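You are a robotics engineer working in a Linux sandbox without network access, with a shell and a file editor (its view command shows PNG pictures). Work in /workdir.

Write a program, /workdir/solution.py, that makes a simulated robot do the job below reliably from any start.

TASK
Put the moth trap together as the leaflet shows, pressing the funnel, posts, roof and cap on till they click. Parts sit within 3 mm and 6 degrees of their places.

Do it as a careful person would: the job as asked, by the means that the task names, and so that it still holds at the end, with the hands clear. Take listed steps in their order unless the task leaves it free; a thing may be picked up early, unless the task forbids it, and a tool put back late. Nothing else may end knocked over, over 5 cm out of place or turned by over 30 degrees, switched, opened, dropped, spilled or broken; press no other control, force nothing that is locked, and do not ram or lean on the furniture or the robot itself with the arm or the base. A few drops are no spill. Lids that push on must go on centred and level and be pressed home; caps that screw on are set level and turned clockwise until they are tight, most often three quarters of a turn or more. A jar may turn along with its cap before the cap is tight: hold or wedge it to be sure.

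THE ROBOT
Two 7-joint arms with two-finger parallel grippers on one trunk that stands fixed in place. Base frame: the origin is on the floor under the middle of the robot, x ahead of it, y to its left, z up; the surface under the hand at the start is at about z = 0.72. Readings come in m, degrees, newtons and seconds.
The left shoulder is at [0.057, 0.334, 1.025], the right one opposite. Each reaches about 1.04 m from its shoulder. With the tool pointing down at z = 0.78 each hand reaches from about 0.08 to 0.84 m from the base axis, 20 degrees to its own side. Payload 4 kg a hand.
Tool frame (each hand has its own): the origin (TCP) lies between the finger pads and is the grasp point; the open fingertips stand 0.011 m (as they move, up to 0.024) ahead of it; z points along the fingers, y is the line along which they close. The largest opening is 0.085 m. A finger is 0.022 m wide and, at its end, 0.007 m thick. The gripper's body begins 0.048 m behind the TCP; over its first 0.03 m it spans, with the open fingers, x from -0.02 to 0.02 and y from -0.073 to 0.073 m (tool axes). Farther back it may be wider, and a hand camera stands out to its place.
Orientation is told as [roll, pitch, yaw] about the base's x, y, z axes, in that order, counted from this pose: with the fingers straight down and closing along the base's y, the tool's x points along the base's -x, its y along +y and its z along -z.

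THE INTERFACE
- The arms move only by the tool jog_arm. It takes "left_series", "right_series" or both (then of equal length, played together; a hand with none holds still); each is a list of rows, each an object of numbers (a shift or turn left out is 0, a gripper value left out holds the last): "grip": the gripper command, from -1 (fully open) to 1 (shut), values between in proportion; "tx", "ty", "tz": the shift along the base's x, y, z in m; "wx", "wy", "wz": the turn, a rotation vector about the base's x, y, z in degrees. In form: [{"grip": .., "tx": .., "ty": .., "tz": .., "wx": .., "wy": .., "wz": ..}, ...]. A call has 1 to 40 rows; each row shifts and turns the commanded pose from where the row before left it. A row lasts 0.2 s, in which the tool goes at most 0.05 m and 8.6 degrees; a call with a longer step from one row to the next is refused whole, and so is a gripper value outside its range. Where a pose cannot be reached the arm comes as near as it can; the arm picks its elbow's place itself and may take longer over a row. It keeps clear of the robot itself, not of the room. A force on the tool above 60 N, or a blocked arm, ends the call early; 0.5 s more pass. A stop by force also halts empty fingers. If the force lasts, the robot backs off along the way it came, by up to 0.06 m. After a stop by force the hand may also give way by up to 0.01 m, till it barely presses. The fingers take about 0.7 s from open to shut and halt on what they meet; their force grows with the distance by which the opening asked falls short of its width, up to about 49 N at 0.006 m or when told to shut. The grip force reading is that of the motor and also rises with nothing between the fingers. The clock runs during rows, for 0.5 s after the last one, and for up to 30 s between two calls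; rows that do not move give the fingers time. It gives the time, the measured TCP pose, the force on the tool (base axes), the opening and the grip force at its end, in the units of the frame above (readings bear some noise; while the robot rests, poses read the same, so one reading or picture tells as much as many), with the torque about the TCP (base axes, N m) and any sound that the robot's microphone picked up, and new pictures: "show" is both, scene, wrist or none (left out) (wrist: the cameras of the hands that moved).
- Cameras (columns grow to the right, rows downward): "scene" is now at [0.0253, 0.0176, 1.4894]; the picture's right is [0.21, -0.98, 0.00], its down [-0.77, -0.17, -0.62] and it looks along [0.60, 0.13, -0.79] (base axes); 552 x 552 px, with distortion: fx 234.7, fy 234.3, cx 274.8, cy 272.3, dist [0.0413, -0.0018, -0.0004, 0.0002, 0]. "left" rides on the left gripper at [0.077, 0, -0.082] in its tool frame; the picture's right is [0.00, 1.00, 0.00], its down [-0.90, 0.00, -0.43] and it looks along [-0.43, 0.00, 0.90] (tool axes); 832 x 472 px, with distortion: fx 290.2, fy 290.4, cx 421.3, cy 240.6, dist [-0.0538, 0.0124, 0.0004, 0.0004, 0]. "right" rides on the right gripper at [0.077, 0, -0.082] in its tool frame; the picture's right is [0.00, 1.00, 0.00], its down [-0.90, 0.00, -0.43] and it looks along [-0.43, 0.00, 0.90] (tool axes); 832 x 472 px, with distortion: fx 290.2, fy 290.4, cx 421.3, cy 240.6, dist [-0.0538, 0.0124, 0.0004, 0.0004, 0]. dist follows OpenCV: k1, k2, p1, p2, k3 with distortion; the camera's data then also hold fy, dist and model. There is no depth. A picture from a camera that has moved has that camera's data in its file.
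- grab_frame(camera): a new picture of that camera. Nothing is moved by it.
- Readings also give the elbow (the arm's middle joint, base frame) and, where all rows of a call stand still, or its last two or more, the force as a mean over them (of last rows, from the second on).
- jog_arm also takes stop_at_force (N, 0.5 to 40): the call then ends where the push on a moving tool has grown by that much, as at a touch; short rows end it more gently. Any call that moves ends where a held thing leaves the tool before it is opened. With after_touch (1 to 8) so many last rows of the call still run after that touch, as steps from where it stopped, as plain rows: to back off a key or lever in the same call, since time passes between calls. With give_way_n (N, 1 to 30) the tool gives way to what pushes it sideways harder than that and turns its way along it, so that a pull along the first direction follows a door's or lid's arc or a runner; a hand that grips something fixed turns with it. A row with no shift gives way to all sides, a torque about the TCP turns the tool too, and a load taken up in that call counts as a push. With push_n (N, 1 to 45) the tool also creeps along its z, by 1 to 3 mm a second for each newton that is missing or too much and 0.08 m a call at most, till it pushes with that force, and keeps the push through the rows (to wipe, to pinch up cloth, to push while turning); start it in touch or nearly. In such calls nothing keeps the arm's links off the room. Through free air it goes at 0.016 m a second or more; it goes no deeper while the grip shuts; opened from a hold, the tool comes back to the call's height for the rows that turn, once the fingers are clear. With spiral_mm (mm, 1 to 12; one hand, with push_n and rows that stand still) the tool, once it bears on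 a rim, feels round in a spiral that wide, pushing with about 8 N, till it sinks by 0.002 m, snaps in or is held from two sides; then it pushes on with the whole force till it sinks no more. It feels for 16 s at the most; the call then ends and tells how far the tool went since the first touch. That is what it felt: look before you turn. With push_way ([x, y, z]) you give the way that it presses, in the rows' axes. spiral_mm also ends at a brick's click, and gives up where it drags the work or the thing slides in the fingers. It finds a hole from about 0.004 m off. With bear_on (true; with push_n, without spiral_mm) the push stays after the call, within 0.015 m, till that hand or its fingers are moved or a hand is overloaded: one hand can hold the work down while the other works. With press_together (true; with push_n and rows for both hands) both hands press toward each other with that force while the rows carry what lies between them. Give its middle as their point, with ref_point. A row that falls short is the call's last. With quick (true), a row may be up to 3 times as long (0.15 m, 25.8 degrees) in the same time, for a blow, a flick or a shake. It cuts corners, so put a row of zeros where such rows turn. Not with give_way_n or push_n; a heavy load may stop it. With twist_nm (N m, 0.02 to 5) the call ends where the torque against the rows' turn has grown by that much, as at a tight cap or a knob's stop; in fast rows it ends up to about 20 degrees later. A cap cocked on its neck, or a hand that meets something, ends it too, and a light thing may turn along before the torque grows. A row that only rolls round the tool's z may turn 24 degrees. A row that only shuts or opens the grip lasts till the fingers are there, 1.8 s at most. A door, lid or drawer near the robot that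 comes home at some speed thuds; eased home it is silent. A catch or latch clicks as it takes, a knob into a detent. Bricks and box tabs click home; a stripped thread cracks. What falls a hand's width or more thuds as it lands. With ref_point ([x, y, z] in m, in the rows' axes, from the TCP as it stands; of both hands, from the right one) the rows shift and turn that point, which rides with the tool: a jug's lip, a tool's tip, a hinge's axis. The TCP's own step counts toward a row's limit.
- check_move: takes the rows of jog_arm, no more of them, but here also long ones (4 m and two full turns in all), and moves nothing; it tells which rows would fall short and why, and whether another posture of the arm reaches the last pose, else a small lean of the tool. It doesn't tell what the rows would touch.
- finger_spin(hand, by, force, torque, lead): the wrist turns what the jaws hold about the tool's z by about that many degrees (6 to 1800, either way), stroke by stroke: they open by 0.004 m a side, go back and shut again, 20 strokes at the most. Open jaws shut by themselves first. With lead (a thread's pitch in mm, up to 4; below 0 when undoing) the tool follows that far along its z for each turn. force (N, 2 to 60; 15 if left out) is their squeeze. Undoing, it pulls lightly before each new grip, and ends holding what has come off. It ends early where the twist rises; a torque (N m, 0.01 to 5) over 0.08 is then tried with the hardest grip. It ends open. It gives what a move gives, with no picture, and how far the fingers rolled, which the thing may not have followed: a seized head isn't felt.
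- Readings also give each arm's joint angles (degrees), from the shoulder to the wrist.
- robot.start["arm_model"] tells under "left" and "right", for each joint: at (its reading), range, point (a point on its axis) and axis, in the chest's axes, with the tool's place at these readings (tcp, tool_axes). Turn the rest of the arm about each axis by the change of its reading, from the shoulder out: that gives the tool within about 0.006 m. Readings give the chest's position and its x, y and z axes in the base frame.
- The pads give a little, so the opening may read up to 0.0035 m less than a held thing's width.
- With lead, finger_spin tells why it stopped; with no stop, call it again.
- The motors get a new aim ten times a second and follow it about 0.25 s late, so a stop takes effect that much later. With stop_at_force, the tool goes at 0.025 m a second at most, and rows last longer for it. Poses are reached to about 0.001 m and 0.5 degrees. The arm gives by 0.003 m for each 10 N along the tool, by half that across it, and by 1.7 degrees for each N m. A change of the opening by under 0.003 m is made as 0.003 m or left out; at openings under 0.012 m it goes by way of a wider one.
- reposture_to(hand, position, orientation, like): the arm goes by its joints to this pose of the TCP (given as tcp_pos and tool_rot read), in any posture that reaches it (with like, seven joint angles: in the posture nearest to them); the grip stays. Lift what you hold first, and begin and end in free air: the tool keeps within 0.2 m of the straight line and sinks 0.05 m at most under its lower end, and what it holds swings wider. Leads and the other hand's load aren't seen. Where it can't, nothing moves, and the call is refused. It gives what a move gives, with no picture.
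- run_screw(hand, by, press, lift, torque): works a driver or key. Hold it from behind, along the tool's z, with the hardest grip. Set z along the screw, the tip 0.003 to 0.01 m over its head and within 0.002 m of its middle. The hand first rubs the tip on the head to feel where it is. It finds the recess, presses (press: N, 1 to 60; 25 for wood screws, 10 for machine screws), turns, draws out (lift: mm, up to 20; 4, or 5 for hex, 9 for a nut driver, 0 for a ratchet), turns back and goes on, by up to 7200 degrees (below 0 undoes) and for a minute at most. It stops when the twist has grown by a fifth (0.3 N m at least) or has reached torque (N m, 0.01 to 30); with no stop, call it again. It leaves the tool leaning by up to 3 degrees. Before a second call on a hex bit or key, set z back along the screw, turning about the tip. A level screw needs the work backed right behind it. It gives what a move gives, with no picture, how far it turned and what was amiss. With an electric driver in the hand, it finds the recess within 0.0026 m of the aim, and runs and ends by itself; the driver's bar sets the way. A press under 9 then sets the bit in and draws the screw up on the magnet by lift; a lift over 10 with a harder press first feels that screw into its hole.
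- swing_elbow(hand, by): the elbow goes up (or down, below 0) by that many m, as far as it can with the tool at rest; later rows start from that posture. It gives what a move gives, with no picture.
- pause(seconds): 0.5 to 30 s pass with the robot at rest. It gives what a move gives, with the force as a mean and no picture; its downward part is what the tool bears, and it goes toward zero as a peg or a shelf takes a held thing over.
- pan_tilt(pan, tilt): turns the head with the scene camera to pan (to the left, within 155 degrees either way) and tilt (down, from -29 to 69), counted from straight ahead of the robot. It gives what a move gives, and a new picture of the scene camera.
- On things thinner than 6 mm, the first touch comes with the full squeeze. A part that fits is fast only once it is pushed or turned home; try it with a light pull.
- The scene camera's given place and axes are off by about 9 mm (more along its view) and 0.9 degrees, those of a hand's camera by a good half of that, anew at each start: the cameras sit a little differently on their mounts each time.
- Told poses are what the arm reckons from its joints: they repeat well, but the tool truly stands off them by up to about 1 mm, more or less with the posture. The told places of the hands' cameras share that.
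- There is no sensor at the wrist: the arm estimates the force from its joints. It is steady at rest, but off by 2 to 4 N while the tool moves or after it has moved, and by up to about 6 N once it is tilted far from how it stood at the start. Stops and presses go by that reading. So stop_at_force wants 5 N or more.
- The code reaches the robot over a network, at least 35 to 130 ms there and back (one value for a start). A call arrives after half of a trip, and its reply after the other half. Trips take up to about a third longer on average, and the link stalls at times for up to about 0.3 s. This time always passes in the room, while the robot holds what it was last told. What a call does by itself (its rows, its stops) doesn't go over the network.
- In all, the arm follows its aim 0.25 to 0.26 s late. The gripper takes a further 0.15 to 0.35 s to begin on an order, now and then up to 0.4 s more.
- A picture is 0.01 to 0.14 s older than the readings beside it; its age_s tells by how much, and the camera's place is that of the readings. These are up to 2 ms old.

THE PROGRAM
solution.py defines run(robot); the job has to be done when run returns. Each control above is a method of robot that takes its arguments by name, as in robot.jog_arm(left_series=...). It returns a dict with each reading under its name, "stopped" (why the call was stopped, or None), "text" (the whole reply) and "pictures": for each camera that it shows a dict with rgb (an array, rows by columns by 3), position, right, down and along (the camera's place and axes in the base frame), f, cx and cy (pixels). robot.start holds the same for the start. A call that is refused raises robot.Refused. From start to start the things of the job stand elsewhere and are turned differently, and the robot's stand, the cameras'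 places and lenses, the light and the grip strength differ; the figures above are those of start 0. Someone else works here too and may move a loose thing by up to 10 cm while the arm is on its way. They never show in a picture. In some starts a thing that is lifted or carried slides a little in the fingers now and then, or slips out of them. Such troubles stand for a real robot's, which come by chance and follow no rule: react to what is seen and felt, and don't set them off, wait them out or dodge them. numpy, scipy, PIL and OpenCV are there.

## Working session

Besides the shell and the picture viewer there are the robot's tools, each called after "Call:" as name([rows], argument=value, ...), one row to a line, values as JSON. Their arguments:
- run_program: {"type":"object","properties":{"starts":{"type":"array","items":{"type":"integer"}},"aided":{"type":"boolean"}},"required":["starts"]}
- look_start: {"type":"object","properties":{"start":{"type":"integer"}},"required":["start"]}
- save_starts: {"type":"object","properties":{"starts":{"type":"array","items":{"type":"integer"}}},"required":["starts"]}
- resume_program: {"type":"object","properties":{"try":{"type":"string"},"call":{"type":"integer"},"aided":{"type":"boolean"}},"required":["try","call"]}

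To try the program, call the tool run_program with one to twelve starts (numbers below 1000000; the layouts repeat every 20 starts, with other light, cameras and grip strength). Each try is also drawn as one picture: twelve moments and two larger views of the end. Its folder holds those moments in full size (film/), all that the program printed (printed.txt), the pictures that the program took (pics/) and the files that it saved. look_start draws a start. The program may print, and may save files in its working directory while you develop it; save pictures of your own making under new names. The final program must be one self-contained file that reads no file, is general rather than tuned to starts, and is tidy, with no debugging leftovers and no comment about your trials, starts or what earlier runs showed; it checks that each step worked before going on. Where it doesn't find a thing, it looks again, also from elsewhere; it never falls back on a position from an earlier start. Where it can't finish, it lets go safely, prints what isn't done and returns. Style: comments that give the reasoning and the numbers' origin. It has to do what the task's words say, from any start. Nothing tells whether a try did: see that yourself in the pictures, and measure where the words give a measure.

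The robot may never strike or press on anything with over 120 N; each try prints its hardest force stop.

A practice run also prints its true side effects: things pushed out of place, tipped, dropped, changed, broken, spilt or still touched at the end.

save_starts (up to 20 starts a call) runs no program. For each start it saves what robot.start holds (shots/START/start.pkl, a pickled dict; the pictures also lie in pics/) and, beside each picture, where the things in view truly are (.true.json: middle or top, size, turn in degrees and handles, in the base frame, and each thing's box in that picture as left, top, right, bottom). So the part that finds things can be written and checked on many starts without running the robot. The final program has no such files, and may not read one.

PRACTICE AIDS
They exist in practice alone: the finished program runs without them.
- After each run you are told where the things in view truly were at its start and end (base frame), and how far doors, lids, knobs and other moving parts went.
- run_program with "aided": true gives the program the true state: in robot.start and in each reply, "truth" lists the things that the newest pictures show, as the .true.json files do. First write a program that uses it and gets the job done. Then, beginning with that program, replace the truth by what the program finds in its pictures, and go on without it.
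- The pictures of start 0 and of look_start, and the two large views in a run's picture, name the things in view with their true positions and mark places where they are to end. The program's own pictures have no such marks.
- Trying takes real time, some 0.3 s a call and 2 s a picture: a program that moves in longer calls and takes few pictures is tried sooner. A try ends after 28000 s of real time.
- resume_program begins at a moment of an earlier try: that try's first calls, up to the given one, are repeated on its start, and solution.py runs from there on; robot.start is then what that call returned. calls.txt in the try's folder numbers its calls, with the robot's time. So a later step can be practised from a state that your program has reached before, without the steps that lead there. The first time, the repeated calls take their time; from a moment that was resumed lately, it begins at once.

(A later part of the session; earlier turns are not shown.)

```bash
cd /workdir && ls && wc -l src/*.py && cat dev/build.sh && cat src/a_head.py src/b_shapes.py
```

```text
__pycache__
dev
pics
runs
shots
solution.py
src
start0
tab.py
tab.txt
   90 src/a_head.py
  156 src/b_shapes.py
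  292 src/c_vision.py
  104 src/d_find.py
  215 src/e_hand.py
   82 src/f_plan.py
  355 src/g_job.py
 1294 total
#!/bin/bash
# build.sh [extra files]: development build; build.sh -f: final build (lines ending in '# DEV' dropped)
cd /workdir
if [ "$1" = "-f" ]; then cat src/*.py | grep -v '# DEV$' | sed -e :a -e '/^\n*$/{$d;N;ba' -e '}' > solution.py
else cat src/*.py "$@" dev/dbg.py > solution.py; fi
python -m py_compile solution.py && wc -l solution.py
"""Put the moth trap together: bucket, funnel, three posts, roof, lure cage, cap.

Parts are found by fitting models of their round outlines to the hand cameras' pictures. Just
before a part goes in, both it and the trap are measured again, because the trap slides easily
and a part may have shifted in the fingers. Lengths are in m, angles in degrees, forces in N.
"""
import copy
import functools
import itertools
from dataclasses import dataclass

import cv2
import numpy as np
from numpy.linalg import inv, norm
from scipy.ndimage import gaussian_filter1d, map_coordinates
from scipy.spatial.transform import Rotation, Slerp

TABLE = 0.72                        # height of the work top, as the task gives it
UP = np.array([0.0, 0.0, 1.0])
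DOWNWARD = np.diag([-1.0, 1.0, -1.0])       # the tool's axes at roll = pitch = yaw = 0


class Setback(Exception):
    """A step did not work, but it can be begun again after a fresh look."""


class Lost(Setback):
    """The part has left the fingers."""


# ---------------------------------------------------------------------------------- poses

def pose(rotation=np.eye(3), place=(0, 0, 0)):
    T = np.eye(4)
    T[:3, :3], T[:3, 3] = rotation, place
    return T


def shift(*place):
    return pose(place=place)


def rotation(vector):
    return cv2.Rodrigues(np.radians(np.asarray(vector, float)))[0]


def turn(x=0.0, y=0.0, z=0.0):
    return pose(rotation([x, y, z]))


def rotation_vector(R):
    return Rotation.from_matrix(R).as_rotvec(degrees=True)


def apply(T, points):
    return np.asarray(points) @ T[:3, :3].T + T[:3, 3]


def unit(v):
    return v / np.maximum(norm(v, axis=-1, keepdims=True), 1e-12)


def angle_between(a, b):
    return np.degrees(np.arccos(np.clip(unit(a) @ unit(b), -1, 1)))


def swing(a, b):
    """Rotation vector of the shortest turn from direction a to direction b."""
    axis = np.cross(a, b)
    return (unit(axis) if norm(axis) > 1e-9 else np.array([1.0, 0, 0])) * angle_between(a, b)


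def heading(v):
    return np.degrees(np.arctan2(v[1], v[0]))


def wrapped(angle, period=360):
    return (angle + period / 2) % period - period / 2


def tool_pose(place, yaw, lean=(0, 0, 0)):
    return pose(rotation(lean) @ rotation([0, 0, yaw]) @ DOWNWARD, place)


def yaw_and_lean(T):
    """The inverse of tool_pose."""
    lean = swing(-UP, T[:3, 2])
    return heading((rotation(-lean) @ T[:3, :3] @ DOWNWARD)[:, 0]), lean



# ------------------------------------------------------------------------------- the parts

YELLOW, GREEN, WHITE, ORANGE, HIDDEN = range(5)


class Shape:
    """Cylinders along the z axis, and the circles that show on their upper faces."""

    def __init__(self, solids, circles=(), keyed=False, scale=0.001):
        in_metres = np.array([1] + [scale] * 5)
        # colour, x, y, radius, foot, top
        self.solids = np.reshape(solids, (-1, 6)) * in_metres
        # colour, x, y, radius, height, and 1 if it is lighter within or -1 if darker
        self.circles = np.reshape(circles, (-1, 6)) * np.r_[in_metres[:5], 1]
        self.keyed = keyed      # whether it has the three sockets or holes that give it a turn
        self.colour = int(self.solids[self.solids[:, 3].argmax(), 0])
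        self.radius, self.height = self.solids[:, 3].max(), self.solids[:, 5].max()

    def joined(self, other, place):
        x, y, z = place
        return Shape(np.r_[self.solids, other.solids + [0, x, y, 0, z, z]],
                     np.r_[self.circles, other.circles + [0, x, y, 0, z, 0]], keyed=True, scale=1)

    @functools.cache
    def ring_samples(self, spacing):
        """Rows of point, tangent, colour, radius and sign along all circles; rims have sign 0."""
        rims = [(*solid[:4], z, 0) for solid in self.solids for z in solid[4:]]
        return np.array([
            (x + radius * np.cos(a), y + radius * np.sin(a), z, -np.sin(a), np.cos(a), 0,
             colour, radius, sign) for colour, x, y, radius, z, sign in [*self.circles, *rims]
            for a in np.linspace(0, 2 * np.pi, int(np.clip(6 * radius, 0.04, 0.3) / spacing), False)])

    def flank_samples(self, eye, spacing):
        """The same along the lines where the cylinders' flanks turn away from the eye."""
        rows = []
        for (colour, x, y, radius, foot, top), side in itertools.product(self.solids, (1, -1)):
            away = np.hypot(eye[0] - x, eye[1] - y)
            if away > 1.2 * radius:
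                a = np.arctan2(eye[1] - y, eye[0] - x) + side * np.arccos(radius / away)
                x, y = x + radius * np.cos(a), y + radius * np.sin(a)
                rows += [(x, y, z, 0, 0, 1, colour, radius, 0)
                         for z in np.arange(foot + 0.001, top, spacing)]
        return np.reshape(rows, (-1, 9))

    def entry(self, eye, rays, shrink=0.0):
        """How far each ray goes until it enters each cylinder; infinity if it passes by."""
        _, x, y, radius, foot, top = self.solids.T
        off, flat, rise = eye[:2] - np.c_[x, y], rays[:, :2], rays[:, 2:] + 1e-12
        a = np.sum(flat ** 2, 1, keepdims=True) + 1e-12
        middle = -flat @ off.T / a
        square = middle ** 2 - (np.sum(off ** 2, 1) - (radius - shrink) ** 2) / a
        half = np.sqrt(np.abs(square))
        ends = (foot + shrink - eye[2]) / rise, (top - shrink - eye[2]) / rise
        near = np.maximum(middle - half, np.minimum(*ends))
        far = np.minimum(middle + half, np.maximum(*ends))
        return np.where((square > 0) & (near < far) & (far > 0), near, np.inf)


# Sizes in mm from the middle of each part's foot, as measured in close pictures of the parts.
SOCKETS = [59 * rotation([0, 0, angle])[:2, 0] for angle in (0, 120, 240)]
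BUCKET = Shape([(WHITE, 0, 0, 66, 0, 96), (WHITE, 0, 0, 72, 96, 100)],
               [(WHITE, 0, 0, 72, 100, 1), (WHITE, 0, 0, 69, 100, -1)])
FUNNEL = Shape([(YELLOW, 0, 0, 76, 0, 55)] + [(YELLOW, *s, 9.3, 55, 68.3) for s in SOCKETS],
               [(YELLOW, 0, 0, 44, 55, -1)] + [(YELLOW, *s, 4.3, 67, -1) for s in SOCKETS]
               + [(YELLOW, *s, 9, 68.3, 1) for s in SOCKETS], keyed=True)
POST = Shape([(GREEN, 0, 0, 2.8, 0, 61), (GREEN, 0, 0, 4, 2, 59), (GREEN, 0, 0, 6.5, 12.5, 48.5)])
ROOF = Shape([(GREEN, 0, 0, 81.5, 0, 6), (GREEN, 0, 0, 22, 6, 25)],
             [(GREEN, 0, 0, 21.8, 25, 1), (GREEN, 0, 0, 13.6, 24, -1)]
             + [(GREEN, *s, 4.6, 6, -1) for s in SOCKETS], keyed=True)
CAGE = Shape([(WHITE, 0, 0, 13.25, 0, 51), (WHITE, 0, 0, 17.5, 51, 66), (WHITE, 0, 0, 14, 66, 72)],
             [(WHITE, 0, 0, 10.5, 72, -1)])
CAP = Shape([(YELLOW, 0, 0, 18.5, 0, 16)])


class Thing:
    """A shape at a pose. `doubt` holds the likely errors of that pose: three shifts and three
    turns in the axes of `pivot`, or in the base's axes about the thing's middle. Without one, the
    thing stands level at a known height, which is off only by the arm's own error."""

    def __init__(self, shape, T, doubt=None, pivot=None):
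        self.shape, self.T, self.pivot = shape, T, pivot
        self.stands_at = T[2, 3] if doubt is None else None
        self.doubt = np.array((0.02, 0.02, 0.0007, 0.2, 0.2, 10) if doubt is None else doubt)
        self.agreement = self.edges_seen = 0

    def level(self):
        """Set a standing thing straight again, so that errors do not add up from fit to fit."""
        if self.stands_at is not None:
            x, y, _ = self.middle
            self.T = shift(x, y, self.stands_at) @ turn(z=heading(self.T[:, 0]))

    def moved(self, T):
        return Thing(self.shape, T @ self.T, self.doubt, T @ self.pivot)

    @property
    def middle(self):
        return apply(self.T, UP * self.shape.height / 2)

    def columns(self):
        """Upright columns (x, y, radius, top) from the table up that hold all of it."""
        _, x, y, radius, foot, top = self.shape.solids.T
        if self.T[2, 2] > 0.9:
            tops = apply(self.T, np.c_[x, y, top])
            return np.c_[tops[:, :2], radius, tops[:, 2]]
        axis = apply(self.T, np.linspace(0, self.shape.height, 5)[:, None] * UP)
        return np.c_[axis[:, :2], np.full(5, self.shape.radius), axis[:, 2] + self.shape.radius]


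def lying(shape, height, slope=0):
    """Poses of a shape on its side, its middle at that height, at headings 15 degrees apart."""
    return [turn(z=yaw) @ shift(0, 0, height) @ turn(y=90 - slope) @ shift(0, 0, -shape.height / 2)
            for yaw in range(0, 360, 15)]


@dataclass(eq=False)
class Part:
    """How a part may be found, held and fitted."""
    name: str
    shape: Shape
    grips: list                 # frames of the places to hold: z along them, y across the jaws
    width: float                # what the jaws close on
    floor: float                # the lowest that a fingertip may go on it
    seat: tuple = (0, 0, 0)     # its foot in the finished trap, from the bucket's foot
    depth: float = 0.0          # how far above its seat it rests if it misses the opening
    face: tuple = ()            # the jaws' gap and the height at which their tips can press on it
    clicks: bool = True
    upright: Thing = None       # how it stands on the table, if not simply on its foot
    fallen: tuple = ()          # poses in which it may lie after a fall


def parts_in_order():
    """The bucket, then the other parts in the leaflet's order."""
    # The bucket is held by its wall, which leans out by 5.7 degrees.
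    wall = [turn(z=yaw) @ shift(0, 0.0693, 0.088) @ turn(x=-5.7) for yaw in range(0, 360, 20)]
    # The funnel is too wide for the jaws. A boss closed on radially bears its weight squarely.
    bosses = [turn(z=yaw - 90) @ shift(0, 0.059, 0.062) for yaw in (0, 120, 240)]
    # The rack hides a post's lower pin and holds it 7.5 mm off the table.
    racked = Shape(np.maximum(POST.solids, [0, 0, 0, 0, 0.0125, 0]), scale=1)
    posts = [Part(f'post {k + 1}', POST, [shift(0, 0, 0.04)], width=0.013, floor=0.022,
                  seat=(*socket / 1000, 0.147), depth=0.012, face=(0, 0.061),
                  upright=Thing(racked, shift(0, 0, 0.0075)), fallen=lying(POST, 0.0065)[:12])
             for k, socket in enumerate(SOCKETS)]
    return [
        Part('bucket', BUCKET, wall, width=0.004, floor=0.07),
        Part('funnel', FUNNEL, bosses, width=0.019, floor=0.0568,
             seat=(0, 0, 0.091), depth=0.009, face=(0.085, 0.055)),
        *posts,
        Part('roof', ROOF, [shift(0, 0, 0.017)], width=0.044, floor=0.0085,
             seat=(0, 0, 0.1953), depth=0.0125, face=(0.028, 0.025)),
        Part('lure cage', CAGE, [shift(0, 0, 0.06)], width=0.035, floor=0.0525,
             seat=(0, 0, 0.168), depth=0.052, face=(0.021, 0.072), clicks=False,
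             fallen=lying(CAGE, 0.0163, slope=4.9)),
        Part('cap', CAP, [shift(0, 0, 0.009)], width=0.037, floor=0.002,
             seat=(0, 0, 0.234), depth=0.006, face=(0, 0.016))]
```

```bash
cd /workdir && cat src/c_vision.py src/d_find.py
```

```text
# ---------------------------------------------------------------------------------- seeing

# Weights of red, green and blue. The first three mixes rise across the outline of a yellow, green
# or white part, the next three across the holes and steps on its faces. The last is brightness.
MIXES = np.float32([[0.4, 0.4, -0.8], [-1, 0.5, 0], [0, 0, 0],
                    [0.5, 0.5, -0.3], [-1, 1.5, 0], [0.3, 0.5, 0.2]])
BRIGHTNESS = 5


def fingertip(gap):
    """How far the fingertips stand ahead of the TCP; the linkage swings them back as it opens."""
    return np.interp(gap, [0, 0.015, 0.04, 0.06, 0.085], [0.0237, 0.024, 0.0223, 0.0189, 0.0107])


class View:
    """A picture from a hand's camera, with the tool's pose at which it was taken."""

    def __init__(self, picture, hand):
        self.hand, self.tool, self.gap = hand, hand.tool, hand.gap
        self.focal = np.array([picture['f'], picture['fy']])
        self.centre, self.lens = np.array([picture['cx'], picture['cy']]), picture['dist']
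        rgb = picture['rgb'].astype(np.float32)
        self.size = np.array(rgb.shape[1::-1])
        # The table fills most of any picture: making it mid grey takes out the colour cast.
        pale = (rgb.max(2) > 50) & (rgb.min(2) > 0.6 * rgb.max(2))
        rgb = cv2.GaussianBlur(rgb * (128 / np.median(rgb[pale], 0)), (0, 0), 0.6)
        self.mixes = np.moveaxis(rgb @ MIXES.T, 2, 0).copy()
        hue, saturation, value = cv2.split(cv2.cvtColor(rgb, cv2.COLOR_RGB2HSV))
        self.colours = np.full(hue.shape, WHITE, np.uint8)
        self.colours[(saturation > 0.22) & (hue > 20) & (hue < 65)] = ORANGE
        self.colours[(saturation > 0.3) & (hue > 50 - 14 * saturation) & (hue < 70)] = YELLOW
        self.colours[(saturation > 0.2) & (hue >= 70) & (hue < 170)] = GREEN
        self.colours[value < 15] = GREEN        # the only part that shade turns this dark
        self.hide_fingers()

    @property
    def camera(self):
        return self.tool @ self.hand.mount

    def project(self, points):
        x, y, z = apply(inv(self.camera), points).T
        x, y = x / np.maximum(z, 0.01), y / np.maximum(z, 0.01)
        k1, k2, p1, p2, _ = self.lens
        r2 = np.minimum(x * x + y * y, 9)
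        radial = 1 + k1 * r2 + k2 * r2 * r2
        return np.stack([x * radial + 2 * p1 * x * y + p2 * (r2 + 2 * x * x),
                         y * radial + 2 * p2 * x * y + p1 * (r2 + 2 * y * y)],
                        -1) * self.focal + self.centre

    def rays(self, pixels):
        flat = (np.reshape(pixels, (-1, 1, 2)) - self.centre) / self.focal
        flat = cv2.undistortPoints(flat, np.eye(3), self.lens)[:, 0]
        return unit(np.c_[flat, np.ones(len(flat))] @ self.camera[:3, :3].T)

    def at_height(self, pixel, height):
        ray, eye = self.rays(pixel)[0], self.camera[:3, 3]
        return eye + ray * (height - eye[2]) / ray[2]

    def hide_fingers(self):
        half, tip = self.gap / 2, fingertip(self.gap)
        # Corners of one finger's pad and links in the tool's axes, traced in the pictures.
        pad = [(0.01, half, tip), (0.01, half + 0.007, tip), (0.0065, half + 0.013, tip - 0.007),
               (0.011, half, tip - 0.038), (0.0065, half + 0.016, tip - 0.04)]
        links = [(0.0065, y, z) for y, z in ((half, tip - 0.039), (half + 0.033, tip - 0.04),
                                             (0.083, -0.052), (0.083, -0.065), (0, -0.065))]
        mask = np.zeros_like(self.colours)
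        for block, side in itertools.product((pad, links), (1, -1)):
            corners = np.r_[np.multiply(block, (1, side, 1)), np.multiply(block, (-1, side, 1))]
            outline = cv2.convexHull(self.project(apply(self.tool, corners)).astype(np.int32))
            cv2.fillConvexPoly(mask, outline, 1)
        mask = cv2.dilate(mask, np.ones((5, 5), np.uint8))
        mask[:3] = mask[-3:] = mask[:, :3] = mask[:, -3:] = 1
        self.colours[mask > 0] = HIDDEN

    def with_nothing_hidden(self):
        bare = copy.copy(self)
        bare.colours = np.zeros_like(self.colours)
        return bare

    def index(self, pixels):
        nearest = np.clip(np.rint(pixels), 0, self.size - 1).astype(int)
        return nearest[..., 1], nearest[..., 0]

    def colour_at(self, pixels):
        return self.colours[self.index(pixels)]


class Edges:
    """The edges that a thing ought to show in a view: points on them, and for each the pixel
    direction in which its mix of colours rises."""

    def __init__(self, view, thing, others=(), spacing=0.0025):
        shape, T = thing.shape, thing.T
        eye = apply(inv(T), view.camera[:3, 3])
        samples = np.r_[shape.ring_samples(spacing), shape.flank_samples(eye, spacing)]
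        points, tangents = samples[:, :3], samples[:, 3:6]
        colours, radii, signs = samples[:, 6].astype(int), samples[:, 7], samples[:, 8]
        places = apply(T, points)
        pixels = view.project(places)
        along = view.project(apply(T, points + tangents * 1e-4)) - pixels
        normals = unit(along)[:, ::-1] * (1, -1)
        ranges = norm(points - eye, axis=1)

        # The rim or flank of a cylinder is outline only where its colour ends there.
        own = shape.solids[:, 0] == colours[:, None]
        ahead, behind = ((np.isfinite(shape.entry(eye, view.rays(pixels + step * normals)
                                                  @ T[:3, :3])) & own).any(1) for step in (1, -1))
        outline = signs == 0
        keep = ~outline | (ahead != behind)
        # Tangents run anticlockwise, so from above the normals point into their circles.
        normals *= np.where(outline, 2 * ahead - 1, signs)[:, None]
        keep &= outline | (eye[2] > points[:, 2] + 0.2 * ranges)
        keep &= view.colour_at(pixels) != HIDDEN
        keep &= shape.entry(eye, unit(points - eye), 0.0004).min(1) > ranges - 0.003
        for other in others:
            local = inv(other.T)
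            origin = apply(local, view.camera[:3, 3])
            rays = unit(apply(local, places) - origin)
            keep &= other.shape.entry(origin, rays, -0.001).min(1) > ranges
        # The bucket tapers, which cylinders cannot show: only its rim counts.
        keep &= ~(outline & (colours == WHITE) & (radii > 0.05))

        self.view = view
        self.places, self.pixels, self.normals = places[keep], pixels[keep], normals[keep]
        self.colours, self.outline = colours[keep], outline[keep]
        self.mix = self.colours + 3 * ~self.outline
        self.sizes = (radii / ranges * view.focal[0])[keep]
        # Yellow and white may be lighter or darker than what lies behind them. The cameras blur
        # colour more than brightness, so a step of brightness either way sharpens their outline.
        self.either_way = self.outline & (self.colours != GREEN)

    def misfit(self, reach):
        """Pixels along each normal to the real edge; NaN where there is none within reach."""
        view, steps = self.view, np.arange(-reach - 2, reach + 2.1, 0.5)
        line = self.pixels[:, None] + self.normals[:, None] * steps[:, None]
        across = self.normals[:, None, ::-1] * (1, -1)
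        spots = np.moveaxis([line - across, line, line + across], 3, 0)[::-1]

        def rise(mix):
            profile = map_coordinates(view.mixes, np.broadcast_arrays(mix, *spots), order=1).mean(0)
            return 2 * gaussian_filter1d(profile, 1.2, order=1, mode='nearest')

        slope = rise(self.mix[:, None]) + np.abs(rise(BRIGHTNESS)) * self.either_way[:, None]
        before, here, after = slope[:, :-2], slope[:, 1:-1], slope[:, 2:]
        nearness = 1 - 0.7 * (steps[1:-1] / np.clip(self.sizes, 2, reach)[:, None]) ** 2
        # 2.5 grey levels a pixel is above both the grain and the figure of the wood.
        peak = (here > 2.5) & (here >= before) & (here > after) & (nearness > 0.2)
        peak &= view.colour_at(line[:, 1:-1]) != HIDDEN
        inside = view.colour_at(line[:, 1:-1] + 2.5 * self.normals[:, None])
        peak &= (inside == self.colours[:, None]) | ~self.outline[:, None]
        best = np.arange(len(line)), np.argmax(here * nearness * peak, 1)
        a, b, c = before[best], here[best], after[best]
        found = steps[1:-1][best[1]] + 0.25 * (a - c) / np.minimum(a - 2 * b + c, -1e-6)
        return np.where(peak[best], found, np.nan)

    def best_shift(self, reach):
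        """Slide the edges over the picture: how well they fit at best (0 to 1), and where."""
        if len(self.pixels) < 15:
            return 0.0, np.zeros(2)
        view, steps = self.view, np.arange(-reach, reach + 1, 1 + reach // 12)
        shifts = np.stack(np.meshgrid(steps, steps), -1).reshape(-1, 2)
        some = slice(None, None, 1 + len(self.pixels) // (60 if reach > 12 else 300))
        flat = np.array([1, view.size[0]])      # from a pixel to its place in the flattened picture
        high, low = (np.rint(self.pixels[some] + k * self.normals[some]).astype(int) @ flat[:, None]
                     + shifts @ flat for k in (2, -2))

        def rise(mix):
            start = mix * view.colours.size
            return view.mixes.take(high + start, mode='clip') - view.mixes.take(low + start, mode='clip')

        strength = rise(self.mix[some, None]) + np.abs(rise(BRIGHTNESS)) * self.either_way[some, None]
        inside, outside = view.colours.take(high, mode='clip'), view.colours.take(low, mode='clip')
        strength *= (inside == self.colours[some, None]) | ~self.outline[some, None]
        strength *= (inside != HIDDEN) & (outside != HIDDEN)
        scores = np.tanh(strength / 30).mean(0)
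        return scores.max(), shifts[scores.argmax()]

    def leverage(self, frame):
        """Pixels that they move for a unit shift along, and a degree's turn about, a frame's axes."""
        pull = np.stack([np.sum((self.view.project(self.places + nudge) - self.pixels) * self.normals, 1)
                         for nudge in np.eye(3) * 1e-5], 1) * 1e5
        torque = np.radians(np.cross(self.places - frame[:3, 3], pull))
        return np.c_[pull @ frame[:3, :3], torque @ frame[:3, :3]]


class PadEdges(Edges):
    """Three straight edges of each open finger's pad, 22 by 7 mm (task), which are dark against
    the table. They tell where the camera sits relative to the TCP."""

    def __init__(self, view):
        half, tip = view.gap / 2, fingertip(view.gap)
        # Where each edge begins and ends, its number of points, and a way that leads off the pad.
        lines = [((-0.011, half, tip - 0.004), (-0.011, half, tip - 0.034), 20, (-1, 0, 0)),
                 ((-0.008, half, tip), (0.008, half, tip), 12, (0, -1, 0)),
                 ((0.011, half + 0.002, tip), (0.011, half + 0.006, tip), 6, (0, 0, 1))]
        points, along, off = (np.concatenate([np.r_[each, each * (1, -1, 1)] for each in column])
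                              for column in zip(*[(np.linspace(a, b, n), np.tile(np.subtract(b, a), (n, 1)),
                                                   np.tile(way, (n, 1))) for a, b, n, way in lines]))
        self.view, self.places = view.with_nothing_hidden(), apply(view.tool, points)
        self.pixels = view.project(self.places)
        along, off = (view.project(apply(view.tool, points + way * 1e-4)) - self.pixels
                      for way in (along, off))
        normals = unit(along)[:, ::-1] * (1, -1)
        self.normals = normals * np.sign(np.sum(normals * off, 1, keepdims=True))
        self.mix = self.colours = np.full(len(points), BRIGHTNESS)
        self.outline = self.either_way = np.zeros(len(points), bool)
        self.sizes = np.full(len(points), 20)


def displaced(T, step, pivot):
    return pivot @ pose(rotation(step[3:]), step[:3]) @ inv(pivot) @ T


def adjust(things, views, reaches=(4, 2.5, 2), behind=(), hands=()):
    """Move the things, and the given hands' cameras on their mounts, until their edges fit the
    pictures. Each pose is drawn back to where it began as far as its doubt warrants."""
    for thing in things:
        thing.level()
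    pivots = [shift(*t.middle) if t.pivot is None else t.pivot for t in things]
    # The unknowns come in sixes. A mount is off by some 5 mm and 0.5 degrees (task). The rest
    # only take up small errors: the arm's from view to view, and the way blur moves an edge.
    slot = {owner: k for k, owner in enumerate([*things, *hands, *views])}
    doubt = np.array([t.doubt for t in things] + [np.repeat([0.005, 0.5], 3)] * len(hands)
                     + [np.repeat([0.0002, 0.04], 3) * (len(views) > 1)] * len(views)
                     + [np.full(6, 0.3)])
    small, total = slice(-len(views) - 1, None), np.zeros(doubt.shape)
    for reach in reaches:
        seen = [(Edges(view, thing, [t for t in (*things, *behind) if t is not thing]), view, thing)
                for view in views for thing in things]
        seen += [(PadEdges(view), view, None) for view in views if hands and view.gap > 0.08]
        rows, misfits, owners = [], [], []
        for edges, view, thing in seen:
            row = np.zeros((len(edges.pixels), *doubt.shape))
            if thing:
                row[:, slot[thing]] = edges.leverage(pivots[slot[thing]])
                row[:, slot[view]] = -edges.leverage(view.camera)
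            if hands:
                row[:, slot[view.hand]] = -edges.leverage(view.camera)
            row[:, -1] = np.eye(6)[edges.mix]
            row *= doubt
            misfits.append(edges.misfit(reach) - np.sum((row * total)[:, small], (1, 2)))
            rows.append(row.reshape(len(row), doubt.size))
            owners.append(np.full(len(row), slot[thing or view.hand]))
        rows, misfits, owners = map(np.concatenate, (rows, misfits, owners))
        J, e = rows[np.isfinite(misfits)], misfits[np.isfinite(misfits)]
        step = np.zeros(doubt.size)
        for tolerance in np.geomspace(2 * reach, reach / 4, 8):
            # Stray edges lose their weight. Neighbours err alike, so each counts as true to 0.7 px.
            weighted = J.T / (1 + ((e - J @ step) / tolerance) ** 2) / 0.7 ** 2
            step = np.linalg.solve(weighted @ J + np.eye(doubt.size), weighted @ e - total.ravel())
        fits = np.abs(np.nan_to_num(misfits - rows @ step, nan=9)) < 1
        total += step.reshape(-1, 6)
        step = step.reshape(-1, 6) * doubt
        for k, thing in enumerate(things):
            thing.T = displaced(thing.T, step[k], pivots[k])
        for hand in hands:
            hand.mount = displaced(hand.mount, step[slot[hand]], hand.mount)
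        for owner in (*things, *hands):
            owner.edges_seen = fits[owners == slot[owner]].sum()
            owner.agreement = owner.edges_seen / max(np.sum(owners == slot[owner]), 1)


def slid(view, thing, reach, others=()):
    """The thing's best score within `reach` pixels, and the level pose that has it."""
    edges = Edges(view, thing, others, spacing=0.004)
    score, offset = edges.best_shift(reach)
    if score == 0:
        return score, thing.T
    place = edges.places.mean(0)
    return score, shift(*view.at_height(view.project(place) + offset, place[2]) - place) @ thing.T


def turned_best(thing, views, turns, others=()):
    """The pose that fits best of the thing's turns about its pivot or its own axis. A shape with
    sockets has to be searched like this: its rim fits in any turn, and the sockets are small."""
    def score(yaw):
        turned = Thing(thing.shape, displaced(thing.T, (0, 0, 0, 0, 0, yaw), pivot))
        # The turn that it has is kept unless another is clearly better.
        return sum(Edges(view, turned, others).best_shift(1)[0] for view in views) + 0.02 * (yaw == 0)

    pivot = thing.T if thing.pivot is None else thing.pivot
    yaw = max(turns, key=score) if thing.shape.keyed else 0
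    return displaced(thing.T, (0, 0, 0, 0, 0, yaw), pivot)


def refit(thing, views, others=()):
    """Fit a thing that is about in its place, whatever its turn."""
    adjust([thing], views, (5, 3), others)
    thing.T = turned_best(thing, views, np.arange(-60, 60, 1.5), others)
    adjust([thing], views, behind=others)


# --------------------------------------------------------------------------------- finding

# All of the table that a hand can get at.
AREA = np.stack(np.meshgrid(np.arange(0.2, 0.96, 0.01), np.arange(-0.7, 0.76, 0.01)), -1)


def sightings(view, shape, rests, places):
    """(score, thing) wherever this one view suggests the shape in one of its resting poses."""
    hints = view.colours == shape.colour
    if shape.colour == WHITE:       # white counts only where it stands out from the bare table
        hints &= cv2.morphologyEx(view.mixes[BRIGHTNESS], cv2.MORPH_TOPHAT, np.ones((15, 15))) > 30
    to_hint = cv2.distanceTransform((~hints).astype(np.uint8), cv2.DIST_L2, 3)
    found = []
    for place in places:
        middle = Thing(shape, shift(*place) @ rests[0]).middle
        pixel = view.project(middle[None])[0]
        scale = view.focal[0] / apply(inv(view.camera), middle)[2]
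        if scale < 0 or (np.abs(pixel - view.size / 2) > view.size / 2).any():
            continue
        if to_hint[view.index(pixel)] > scale * (0.03 + shape.radius * (shape is BUCKET)):
            continue
        if any(score > 0.6 and norm(t.middle - middle) < 1.5 * shape.radius for score, t in found):
            continue
        reach = int(np.clip(0.032 * scale, 13, 35))     # covers the 50 mm between two places
        score, T = max((slid(view, Thing(shape, shift(*place) @ rest), reach) for rest in rests),
                       key=lambda result: result[0])
        if score > 0.2:
            score, T = slid(view, Thing(shape, T), 6)
            found.append((score, Thing(shape, T)))
    return found


def support(thing, views, known):
    """The thing's score in each view that ought to show a fair share of it."""
    reach = 3 if all(view.hand.calibrated for view in views) else 9
    return {view: slid(view, thing, reach, known)[0] for view in views
            if len(Edges(view, thing, known).pixels)
            > max(30, len(Edges(view.with_nothing_hidden(), thing).pixels) / 2)}


def witnesses(scores):
    """The views that show a thing, if most do and two at least. That rules out the leaflet's
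    drawings of the parts, which do not lie at the table's height."""
    agreeing = [view for view, score in scores.items() if score > 0.35]
    return agreeing if len(agreeing) > max(len(scores) / 2, 1) else []


def find(shape, rests, views, known=(), doubt=None):
    """All things of that shape, the surest first."""
    places = [(x, y, TABLE) for x, y in AREA[::5, ::5].reshape(-1, 2)]
    guesses = sorted(((score, view, thing) for view in views
                      for score, thing in sightings(view, shape, rests, places) if score > 0.35),
                     key=lambda guess: -guess[0])
    tried, found = [], []
    for _, view, thing in guesses:
        if len(tried) < 40 and all(norm(thing.middle - middle) > 0.008 for middle in tried):
            tried.append(thing.middle)
            thing = Thing(shape, thing.T, doubt)
            scores = support(thing, views, known)
            if agreeing := witnesses(scores):
                refit(thing, agreeing if view.hand.calibrated else [view], known)
                if thing.agreement > 0.5:
                    found.append((sum(scores.values()) * thing.agreement, thing))
    apart = []
    for _, thing in sorted(found, key=lambda entry: -entry[0]):
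        if all(norm(thing.middle - other.middle) > 1.8 * shape.radius for other in apart):
            apart.append(thing)
    return apart


def find_pads(view):
    """Shift the camera on its mount, by up to 15 mm, until the open fingers are where it sees them."""
    hand, trials = view.hand, []
    for depth in np.arange(-0.015, 0.016, 0.003):
        hand.mount = hand.told_mount @ shift(0, 0, depth)
        score, offset = PadEdges(view).best_shift(35)
        across = -offset / view.focal * inv(hand.mount)[2, 3]
        trials.append((score, hand.mount @ shift(*across, 0)))
    hand.mount = max(trials, key=lambda trial: trial[0])[1]
    adjust([], [view], (6, 4, 2), hands=[hand])


def calibrate(hands, views):
    """Fit the cameras' mounts to the pads and to the three large parts."""
    things = [thing for shape in (FUNNEL, ROOF, BUCKET)
              for thing in find(shape, [np.eye(4)], views)[:1]]
    adjust(things, views, (10, 6, 4, 3, 2, 2), hands=hands)
    note('calibrate', [round(float(x.agreement), 2) for x in things + hands], *[np.r_[(inv(h.told_mount) @ h.mount)[:3, 3] * 1000, rotation_vector((inv(h.told_mount) @ h.mount)[:3, :3])] for h in hands])  # DEV
    if sum(thing.agreement > 0.7 for thing in things) < 2 or min(hand.agreement for hand in hands) < 0.5:
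        raise Setback('the cameras could not be checked against the parts')
    for hand in hands:
        hand.calibrated = True


def orange_columns(views, known):
    """The rack and the cage's stand, 26 mm high at most: wherever most views see orange."""
    cells = np.c_[AREA.reshape(-1, 2), np.full(AREA[..., 0].size, TABLE + 0.02)]
    colours = np.array([view.colour_at(view.project(cells)) for view in views])
    orange = (colours == ORANGE).sum(0) > np.maximum((colours != HIDDEN).sum(0) / 2, 1)
    for thing in known:
        orange &= norm(cells[:, :2] - thing.middle[:2], axis=1) > thing.shape.radius + 0.005
    return np.c_[cells[orange, :2], np.tile((0.008, TABLE + 0.026), (orange.sum(), 1))]
```

```bash
cd /workdir && cat src/e_hand.py src/f_plan.py
```

```text
# ---------------------------------------------------------------------------------- moving

OPENING = 0.024     # the jaws come down 12 mm clear of either side of a part


def hand_spheres(gap):
    """Spheres (x, y, z, radius) that fill the hand, in the tool's axes. The first 12 are the tips."""
    half, tip = gap / 2, fingertip(gap)
    spheres = [(x, side * (half + 0.0035), tip - back, 0.0035)
               for x in (-0.0075, 0, 0.0075) for side in (1, -1) for back in (0.0035, 0.012)]
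    for side in (1, -1):
        spheres += [(0, side * (half + out), tip - back, radius) for out, back, radius in (
            (0.007, 0.015, 0.007), (0.006, 0.028, 0.011), (0.009, 0.046, 0.014), (0.027, 0.049, 0.009))]
    spheres += [(0, y, -0.066, 0.021) for y in np.linspace(-0.055, 0.055, 6)]      # the body
    spheres += [(0, 0, z, 0.048) for z in np.arange(-0.105, -0.35, -0.04)]         # the wrist
    return np.array(spheres + [(0.05, 0, -0.105, 0.025), (0.08, 0, -0.09, 0.024)])  # the camera


def rim_spheres(thing):
    """Points round the rims of a thing, as spheres without size."""
    angles = np.radians(np.arange(0, 360, 30))
    points = [(x + radius * np.cos(a), y + radius * np.sin(a), z)
              for _, x, y, radius, *ends in thing.shape.solids for z in ends for a in angles]
    return np.c_[apply(thing.T, points), np.zeros(len(points))]


def beside_and_above(T, spheres, columns):
    """How far each sphere's middle is outside each column's flank, and above its top."""
    centres = apply(T, spheres[:, :3])[:, None]
    return (norm(centres[..., :2] - columns[:, :2], axis=2) - columns[:, 2],
            centres[..., 2] - columns[:, 3])


def clearance(T, spheres, columns):
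    beside, above = beside_and_above(T, spheres, columns)
    return (np.hypot(np.maximum(beside, 0), np.maximum(above, 0)) - spheres[:, 3:]).min()


def raised(T, height):
    return shift(0, 0, height) @ T


def step_between(a, b):
    values = *(b[:3, 3] - a[:3, 3]), *rotation_vector(b[:3, :3] @ a[:3, :3].T)
    return dict(zip(('tx', 'ty', 'tz', 'wx', 'wy', 'wz'), map(float, values)))


def rows_along(poses, stride):
    """Rows through the poses that start and end gently, within `stride` and 7 degrees a row."""
    poses = np.array(poses)
    turns = Rotation.from_matrix(poses[:, :3, :3])
    lengths = np.hypot(norm(np.diff(poses[:, :3, 3], axis=0), axis=1) / stride,
                       np.degrees((turns[1:] * turns[:-1].inv()).magnitude()) / 7)
    at = np.r_[0, np.cumsum(lengths + 1e-6)]
    time = np.linspace(0, 1, int(1.5 * at[-1]) + 2)
    wanted = np.minimum(time * time * (3 - 2 * time), 1) * at[-1]       # top speed 1.5 times the mean
    places = np.stack([np.interp(wanted, at, poses[:, k, 3]) for k in range(3)], 1)
    path = [pose(R, place) for R, place in zip(Slerp(at, turns)(wanted).as_matrix(), places)]
    return [step_between(a, b) for a, b in zip(path, path[1:])]


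class Hand:
    """One arm with its gripper and camera."""

    def __init__(self, robot, side):
        self.robot, self.side = robot, side
        self.outward = 1 if side == 'left' else -1
        self.shoulder = np.array([0.057, 0.334 * self.outward, 1.025])
        self.home = tool_pose((0.33, 0.43 * self.outward, 1.05), 55 * self.outward)
        self.held = None        # the Thing in the fingers, in the tool's axes
        self.taken_at = None    # the tool's pose when they closed on it
        self.least_gap = 0.0    # a smaller gap means that it is gone
        self.clicks = 0
        self.read(robot.start)
        picture = robot.start['pictures'][side]
        axes = Rotation.from_matrix(np.c_[picture['right'], picture['down'], picture['along']])
        self.mount = self.told_mount = inv(self.tool) @ pose(axes.as_matrix(), picture['position'])
        self.calibrated = False
        self.agreement = self.edges_seen = 0    # how well its pads fitted the picture

    def read(self, reply):
        angles = Rotation.from_euler('xyz', reply[self.side + '_tool_rot'], degrees=True)
        self.tool = pose(angles.as_matrix() @ DOWNWARD, reply[self.side + '_tcp_pos'])
        self.gap = reply[self.side + '_finger_gap']
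        self.force = np.array(reply.get(self.side + '_mean force', reply[self.side + '_wrist_force']))
        self.clicks += sum(line.count('snap') + line.count('click')
                           for line in reply['text'].splitlines() if 'heard' in line)
        if self.held and ('left the tool' in (reply['stopped'] or '') or self.gap < self.least_gap):
            self.held = None
            raise Lost('it slipped out of the fingers')
        return reply['stopped']

    def jog(self, rows, **options):
        """Play the rows; returns why they were stopped, if they were."""
        for first in range(0, len(rows), 40):
            series = {self.side + '_series': rows[first:first + 40]}
            stopped = self.read(self.robot.jog_arm(**series, **options))
            if stopped:
                return stopped

    def look(self):
        return View(self.robot.grab_frame(camera=self.side)['pictures'][self.side], self)

    def set_gap(self, gap):
        self.jog([{'grip': float(np.clip(1 - 2 * gap / 0.085, -1, 1))}])

    def unfold(self):
        """Go home with the elbow up and the wrist on the branch that `posture` assumes."""
        try:
            self.read(self.robot.reposture_to(
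                hand=self.side, position=self.home[:3, 3].tolist(),
                orientation=[0, 0, 55 * self.outward], like=[-68, 5, -55, 103, 4, 74, 145]))
        except self.robot.Refused as why:
            print(f'The {self.side} arm stays in the posture it has: {why}')

    def posture(self, T):
        """With the elbow up: the wrist's distance from the shoulder, its bend, and its roll from
        the end stop. Upper arm 0.421, forearm 0.314 and hand 0.31 are from the arm's model."""
        pointing = T[:3, 2]
        span = T[:3, 3] - 0.3095 * pointing - self.shoulder
        reach = norm(span)
        cosine = np.clip((0.421 ** 2 + reach ** 2 - 0.314 ** 2) / (2 * 0.421 * reach), -1, 1)
        upward = unit(UP - span * span[2] / reach ** 2)
        forearm = span - 0.421 * (cosine * span / reach + np.sqrt(1 - cosine ** 2) * upward)
        roll = self.outward * heading((-forearm @ T[:3, 0], -forearm @ T[:3, 1]))
        return reach, angle_between(forearm, pointing), (roll + 10) % 360 - 10

    def strain(self, T):
        """How awkward a pose is: 0 to about 5, or infinite near a joint's limit or a stretch."""
        reach, bend, roll = self.posture(T)
        if not (0.31 < reach < 0.724 and 12 < bend < 112 and 8 < roll < 340):
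            return np.inf
        return (max(reach - 0.62, 0) / 0.05) ** 2 + ((roll - 90) / 120) ** 2 + max(30 - roll, 0) / 20

    def unwound(self, T):
        """Place, yaw and lean, with the yaw counted so that the wrist never passes its stop."""
        yaw, lean = yaw_and_lean(T)
        about = heading(T[:3, 3] - self.shoulder) + self.outward * self.posture(T)[2]
        return np.r_[T[:3, 3], about + wrapped(yaw - about), lean]

    def route(self, start, goal, spheres, columns):
        """Three legs: straight up, over all columns with 20 mm to spare, straight down."""
        ends = np.linspace(self.unwound(start), self.unwound(goal), 25)
        poses = [tool_pose(end[:3], end[3], end[4:]) for end in ends]
        lifts = np.zeros(25)
        for k, T in enumerate(poses):
            beside, above = beside_and_above(T, spheres, columns)
            lifts[k] = np.max(0.02 + spheres[:, 3:] - above, initial=0,
                              where=beside < spheres[:, 3:] + 0.025)
        # A string pulled tight over the needed heights makes a smooth arch.
        for i, j in itertools.combinations(range(25), 2):
            lifts[i:j + 1] = np.maximum(lifts[i:j + 1], np.linspace(lifts[i], lifts[j], j - i + 1))
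        arch = [raised(T, lift) for T, lift in zip(poses, lifts)]
        return [[start, arch[0]], arch, [arch[-1], goal]]

    def spheres(self, gap=None, held=None):
        held = held or self.held
        own = hand_spheres(self.gap if gap is None else gap)
        return np.r_[own, rim_spheres(held)] if held else own

    def can_follow(self, stops):
        ends = np.concatenate([np.linspace(self.unwound(a), self.unwound(b), 8)[1:]
                               for a, b in zip([self.tool, *stops], stops)])
        poses = [tool_pose(end[:3], end[3], end[4:]) for end in ends]
        rows = [step_between(a, b) for a, b in zip([self.tool, *poses], poses)]
        return 'fall short' not in self.robot.check_move(**{self.side + '_series': rows})['text']

    def travel(self, goal, columns, floor=TABLE + CAGE.height):
        """Someone may have moved things, so as a rule keep above the tallest of the small parts."""
        legs = self.route(self.tool, goal, self.spheres(), np.r_[columns, [(0, 0, 9, floor)]])
        stride = 0.03 if self.held else 0.045
        self.follow([row for leg in legs for row in rows_along(leg, stride)], goal)

    def move(self, goal, stride=0.02):
        self.follow(rows_along([self.tool, goal], stride), goal)

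    def follow(self, rows, goal):
        stopped = self.jog(rows)
        if stopped or norm(self.tool[:3, 3] - goal[:3, 3]) > 0.01:
            raise Setback(f'the {self.side} arm did not get where it was sent ({stopped})')

    def settle(self, goal, point):
        """The joints stick by up to 1 mm; correct until a point of the tool is within 0.25 mm."""
        self.move(goal)
        for _ in range(4):
            off = apply(goal, point) - apply(self.tool, point)
            if norm(off[:2]) < 0.00025 and norm(rotation_vector(goal[:3, :3] @ self.tool[:3, :3].T)) < 0.4:
                break
            self.jog([step_between(self.tool, goal)])

    def feel_down(self, distance):
        """Go down until something pushes back with 6 N; less would be within the force's error."""
        count = int(distance / 0.002) + 1
        return self.jog([{'tz': -distance / count}] * count, stop_at_force=6)

    def press(self):
        """Push down harder step by step until it clicks, and ease off. The arm yields by 1 mm for
        2.4 N. Push fits take up to 45 N (task), and the robot stops by itself at 60 N."""
        clicks, pushed, top = self.clicks, 0.0, self.tool[2, 3]
        while self.clicks == clicks and self.force[2] < 51 and top - self.tool[2, 3] < 0.012:
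            step = 0.003 if self.force[2] < 40 else 0.0015
            if self.jog([{'tz': -step / 2}] * 2 + [{}] * 2):
                return
            pushed += step
            note('press', pushed * 1000, (top - self.tool[2, 3]) * 1000, self.force, self.clicks - clicks)  # DEV
        self.jog([{'tz': (pushed - (top - self.tool[2, 3])) / 4}] * 4)

    def let_go(self):
        """Open and rise straight up, until the fingers are 20 mm above what they held."""
        held, self.held = self.held.moved(self.tool), None
        self.set_gap(self.gap + OPENING)
        lowest = apply(self.tool, self.spheres()[:, :3])[:, 2].min()
        self.move(raised(self.tool, held.columns()[:, 3].max() + 0.02 - lowest))


# -------------------------------------------------------------------------------- planning

def grasps(part, thing):
    """Tool poses in the part's axes. The jaws stay level; the hand may lean about their line."""
    tip = fingertip(part.width)
    corners = [(0.011, 0, tip), (-0.011, 0, tip)]
    support = thing.middle[2] - part.shape.radius if thing.T[2, 2] < 0.9 else TABLE
    for grip in part.grips:
        spins = (0, 180) if norm(grip[:2, 3]) > 0 else range(0, 360, 15)
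        for spin, tilt in itertools.product(spins, (0, 12, 22, 32, 45, 55, -12, -22, -32, -45, -55)):
            grasp = grip @ turn(z=spin) @ turn(y=tilt) @ pose(DOWNWARD) @ shift(0, 0, 0.011 - tip)
            grasp = raised(grasp, max(part.floor - apply(grasp, corners)[:, 2].min(), 0))
            tool = thing.T @ grasp
            if abs(tool[2, 1]) < 0.2 and angle_between(tool[:3, 2], -UP) < 60:
                lowest = apply(tool, corners)[:, 2].min()
                yield inv(thing.T) @ raised(tool, max(support + 0.0018 - lowest, 0))


def crowding(T, spheres, columns):
    """A cost that begins 25 mm from the nearest column and is infinite within 2 mm of it."""
    room = clearance(T, spheres, columns)
    return np.inf if room < 0.002 else (max(0.025 - room, 0) / 0.01) ** 2


def leaflet_cost(T, spheres, x):
    """The leaflet stands behind the parts and leans back by about 20 degrees. It is taken to begin
    at x, or at 0.72 if that is farther: no part of the hand should go beyond that."""
    centres = apply(T, spheres[:, :3])
    beyond = centres[:, 0] + spheres[:, 3] - max(x, 0.72) - 0.3 * (centres[:, 2] - TABLE)
    return (max(beyond.max(), 0) / 0.01) ** 2


def effort(hand, T, rise):
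    """Cost of working at a pose and at `rise` above it. An upright hand sees and aims best."""
    return hand.strain(T) + hand.strain(raised(T, rise)) + (angle_between(T[:3, 2], -UP) / 15) ** 2


def placements(hand, part, grasp, goals, columns):
    """(cost, goal) for the goals at which this hand can put the part, the cheapest first."""
    spheres = hand_spheres(part.width + OPENING)[12:]       # the tips belong next to the trap
    costs = [(effort(hand, goal @ grasp, part.depth + 0.025), goal) for goal in goals]
    costs = [(cost + crowding(goal @ grasp, spheres, columns), goal)
             for cost, goal in costs if cost < np.inf]
    return sorted((entry for entry in costs if entry[0] < np.inf), key=lambda entry: entry[0])


def grasp_options(hands, part, thing, goals, columns):
    """(cost, hand, grasp, goal) for the ways to take the thing and put it at one of the goals."""
    spheres = hand_spheres(part.width + OPENING)
    own = np.r_[thing.columns(), [(0, 0, 9, TABLE)]]
    picks = []
    for grasp in grasps(part, thing):
        tool = thing.T @ grasp
        if clearance(tool, spheres[20:], own) > 0.005:
            cost = (crowding(tool, spheres, columns)
                    + leaflet_cost(tool, spheres, thing.middle[0] + part.shape.radius + 0.025))
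            picks += [(cost + effort(hand, tool, 0.08), hand, grasp) for hand in hands]
    options = []
    for cost, hand, grasp in sorted(picks, key=lambda pick: pick[0]):
        if cost < np.inf and len(options) < 60:
            options += [(cost + more, hand, grasp, goal)
                        for more, goal in placements(hand, part, grasp, goals, columns)[:1]]
    return options


def working_spot(hands, trap, columns):
    """A free place for the bucket that both arms reach upright, or None if its own will do.
    At the height of the cap, that is within 0.6 m of both shoulders."""
    def stretch(spot):
        return max(norm(spot[:2] - hand.shoulder[:2]) for hand in hands)

    def cost(spot):
        room = (norm(columns[:, :2] - spot[:2], axis=1) - columns[:, 2]).min() - BUCKET.radius
        return (np.inf if room < 0.025 else (max(0.07 - room, 0) / 0.015) ** 2
                + (max(stretch(spot) - 0.53, 0) / 0.025) ** 2 + norm(spot - trap.T[:3, 3]) / 0.2)

    best = min((np.array([x, y, TABLE]) for x in np.arange(0.38, 0.6, 0.01)
                for y in np.arange(-0.16, 0.17, 0.01)), key=cost)
    here = trap.T[:3, 3]
    return best if stretch(here) > 0.6 and cost(best) < cost(here) - 1 else None
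```

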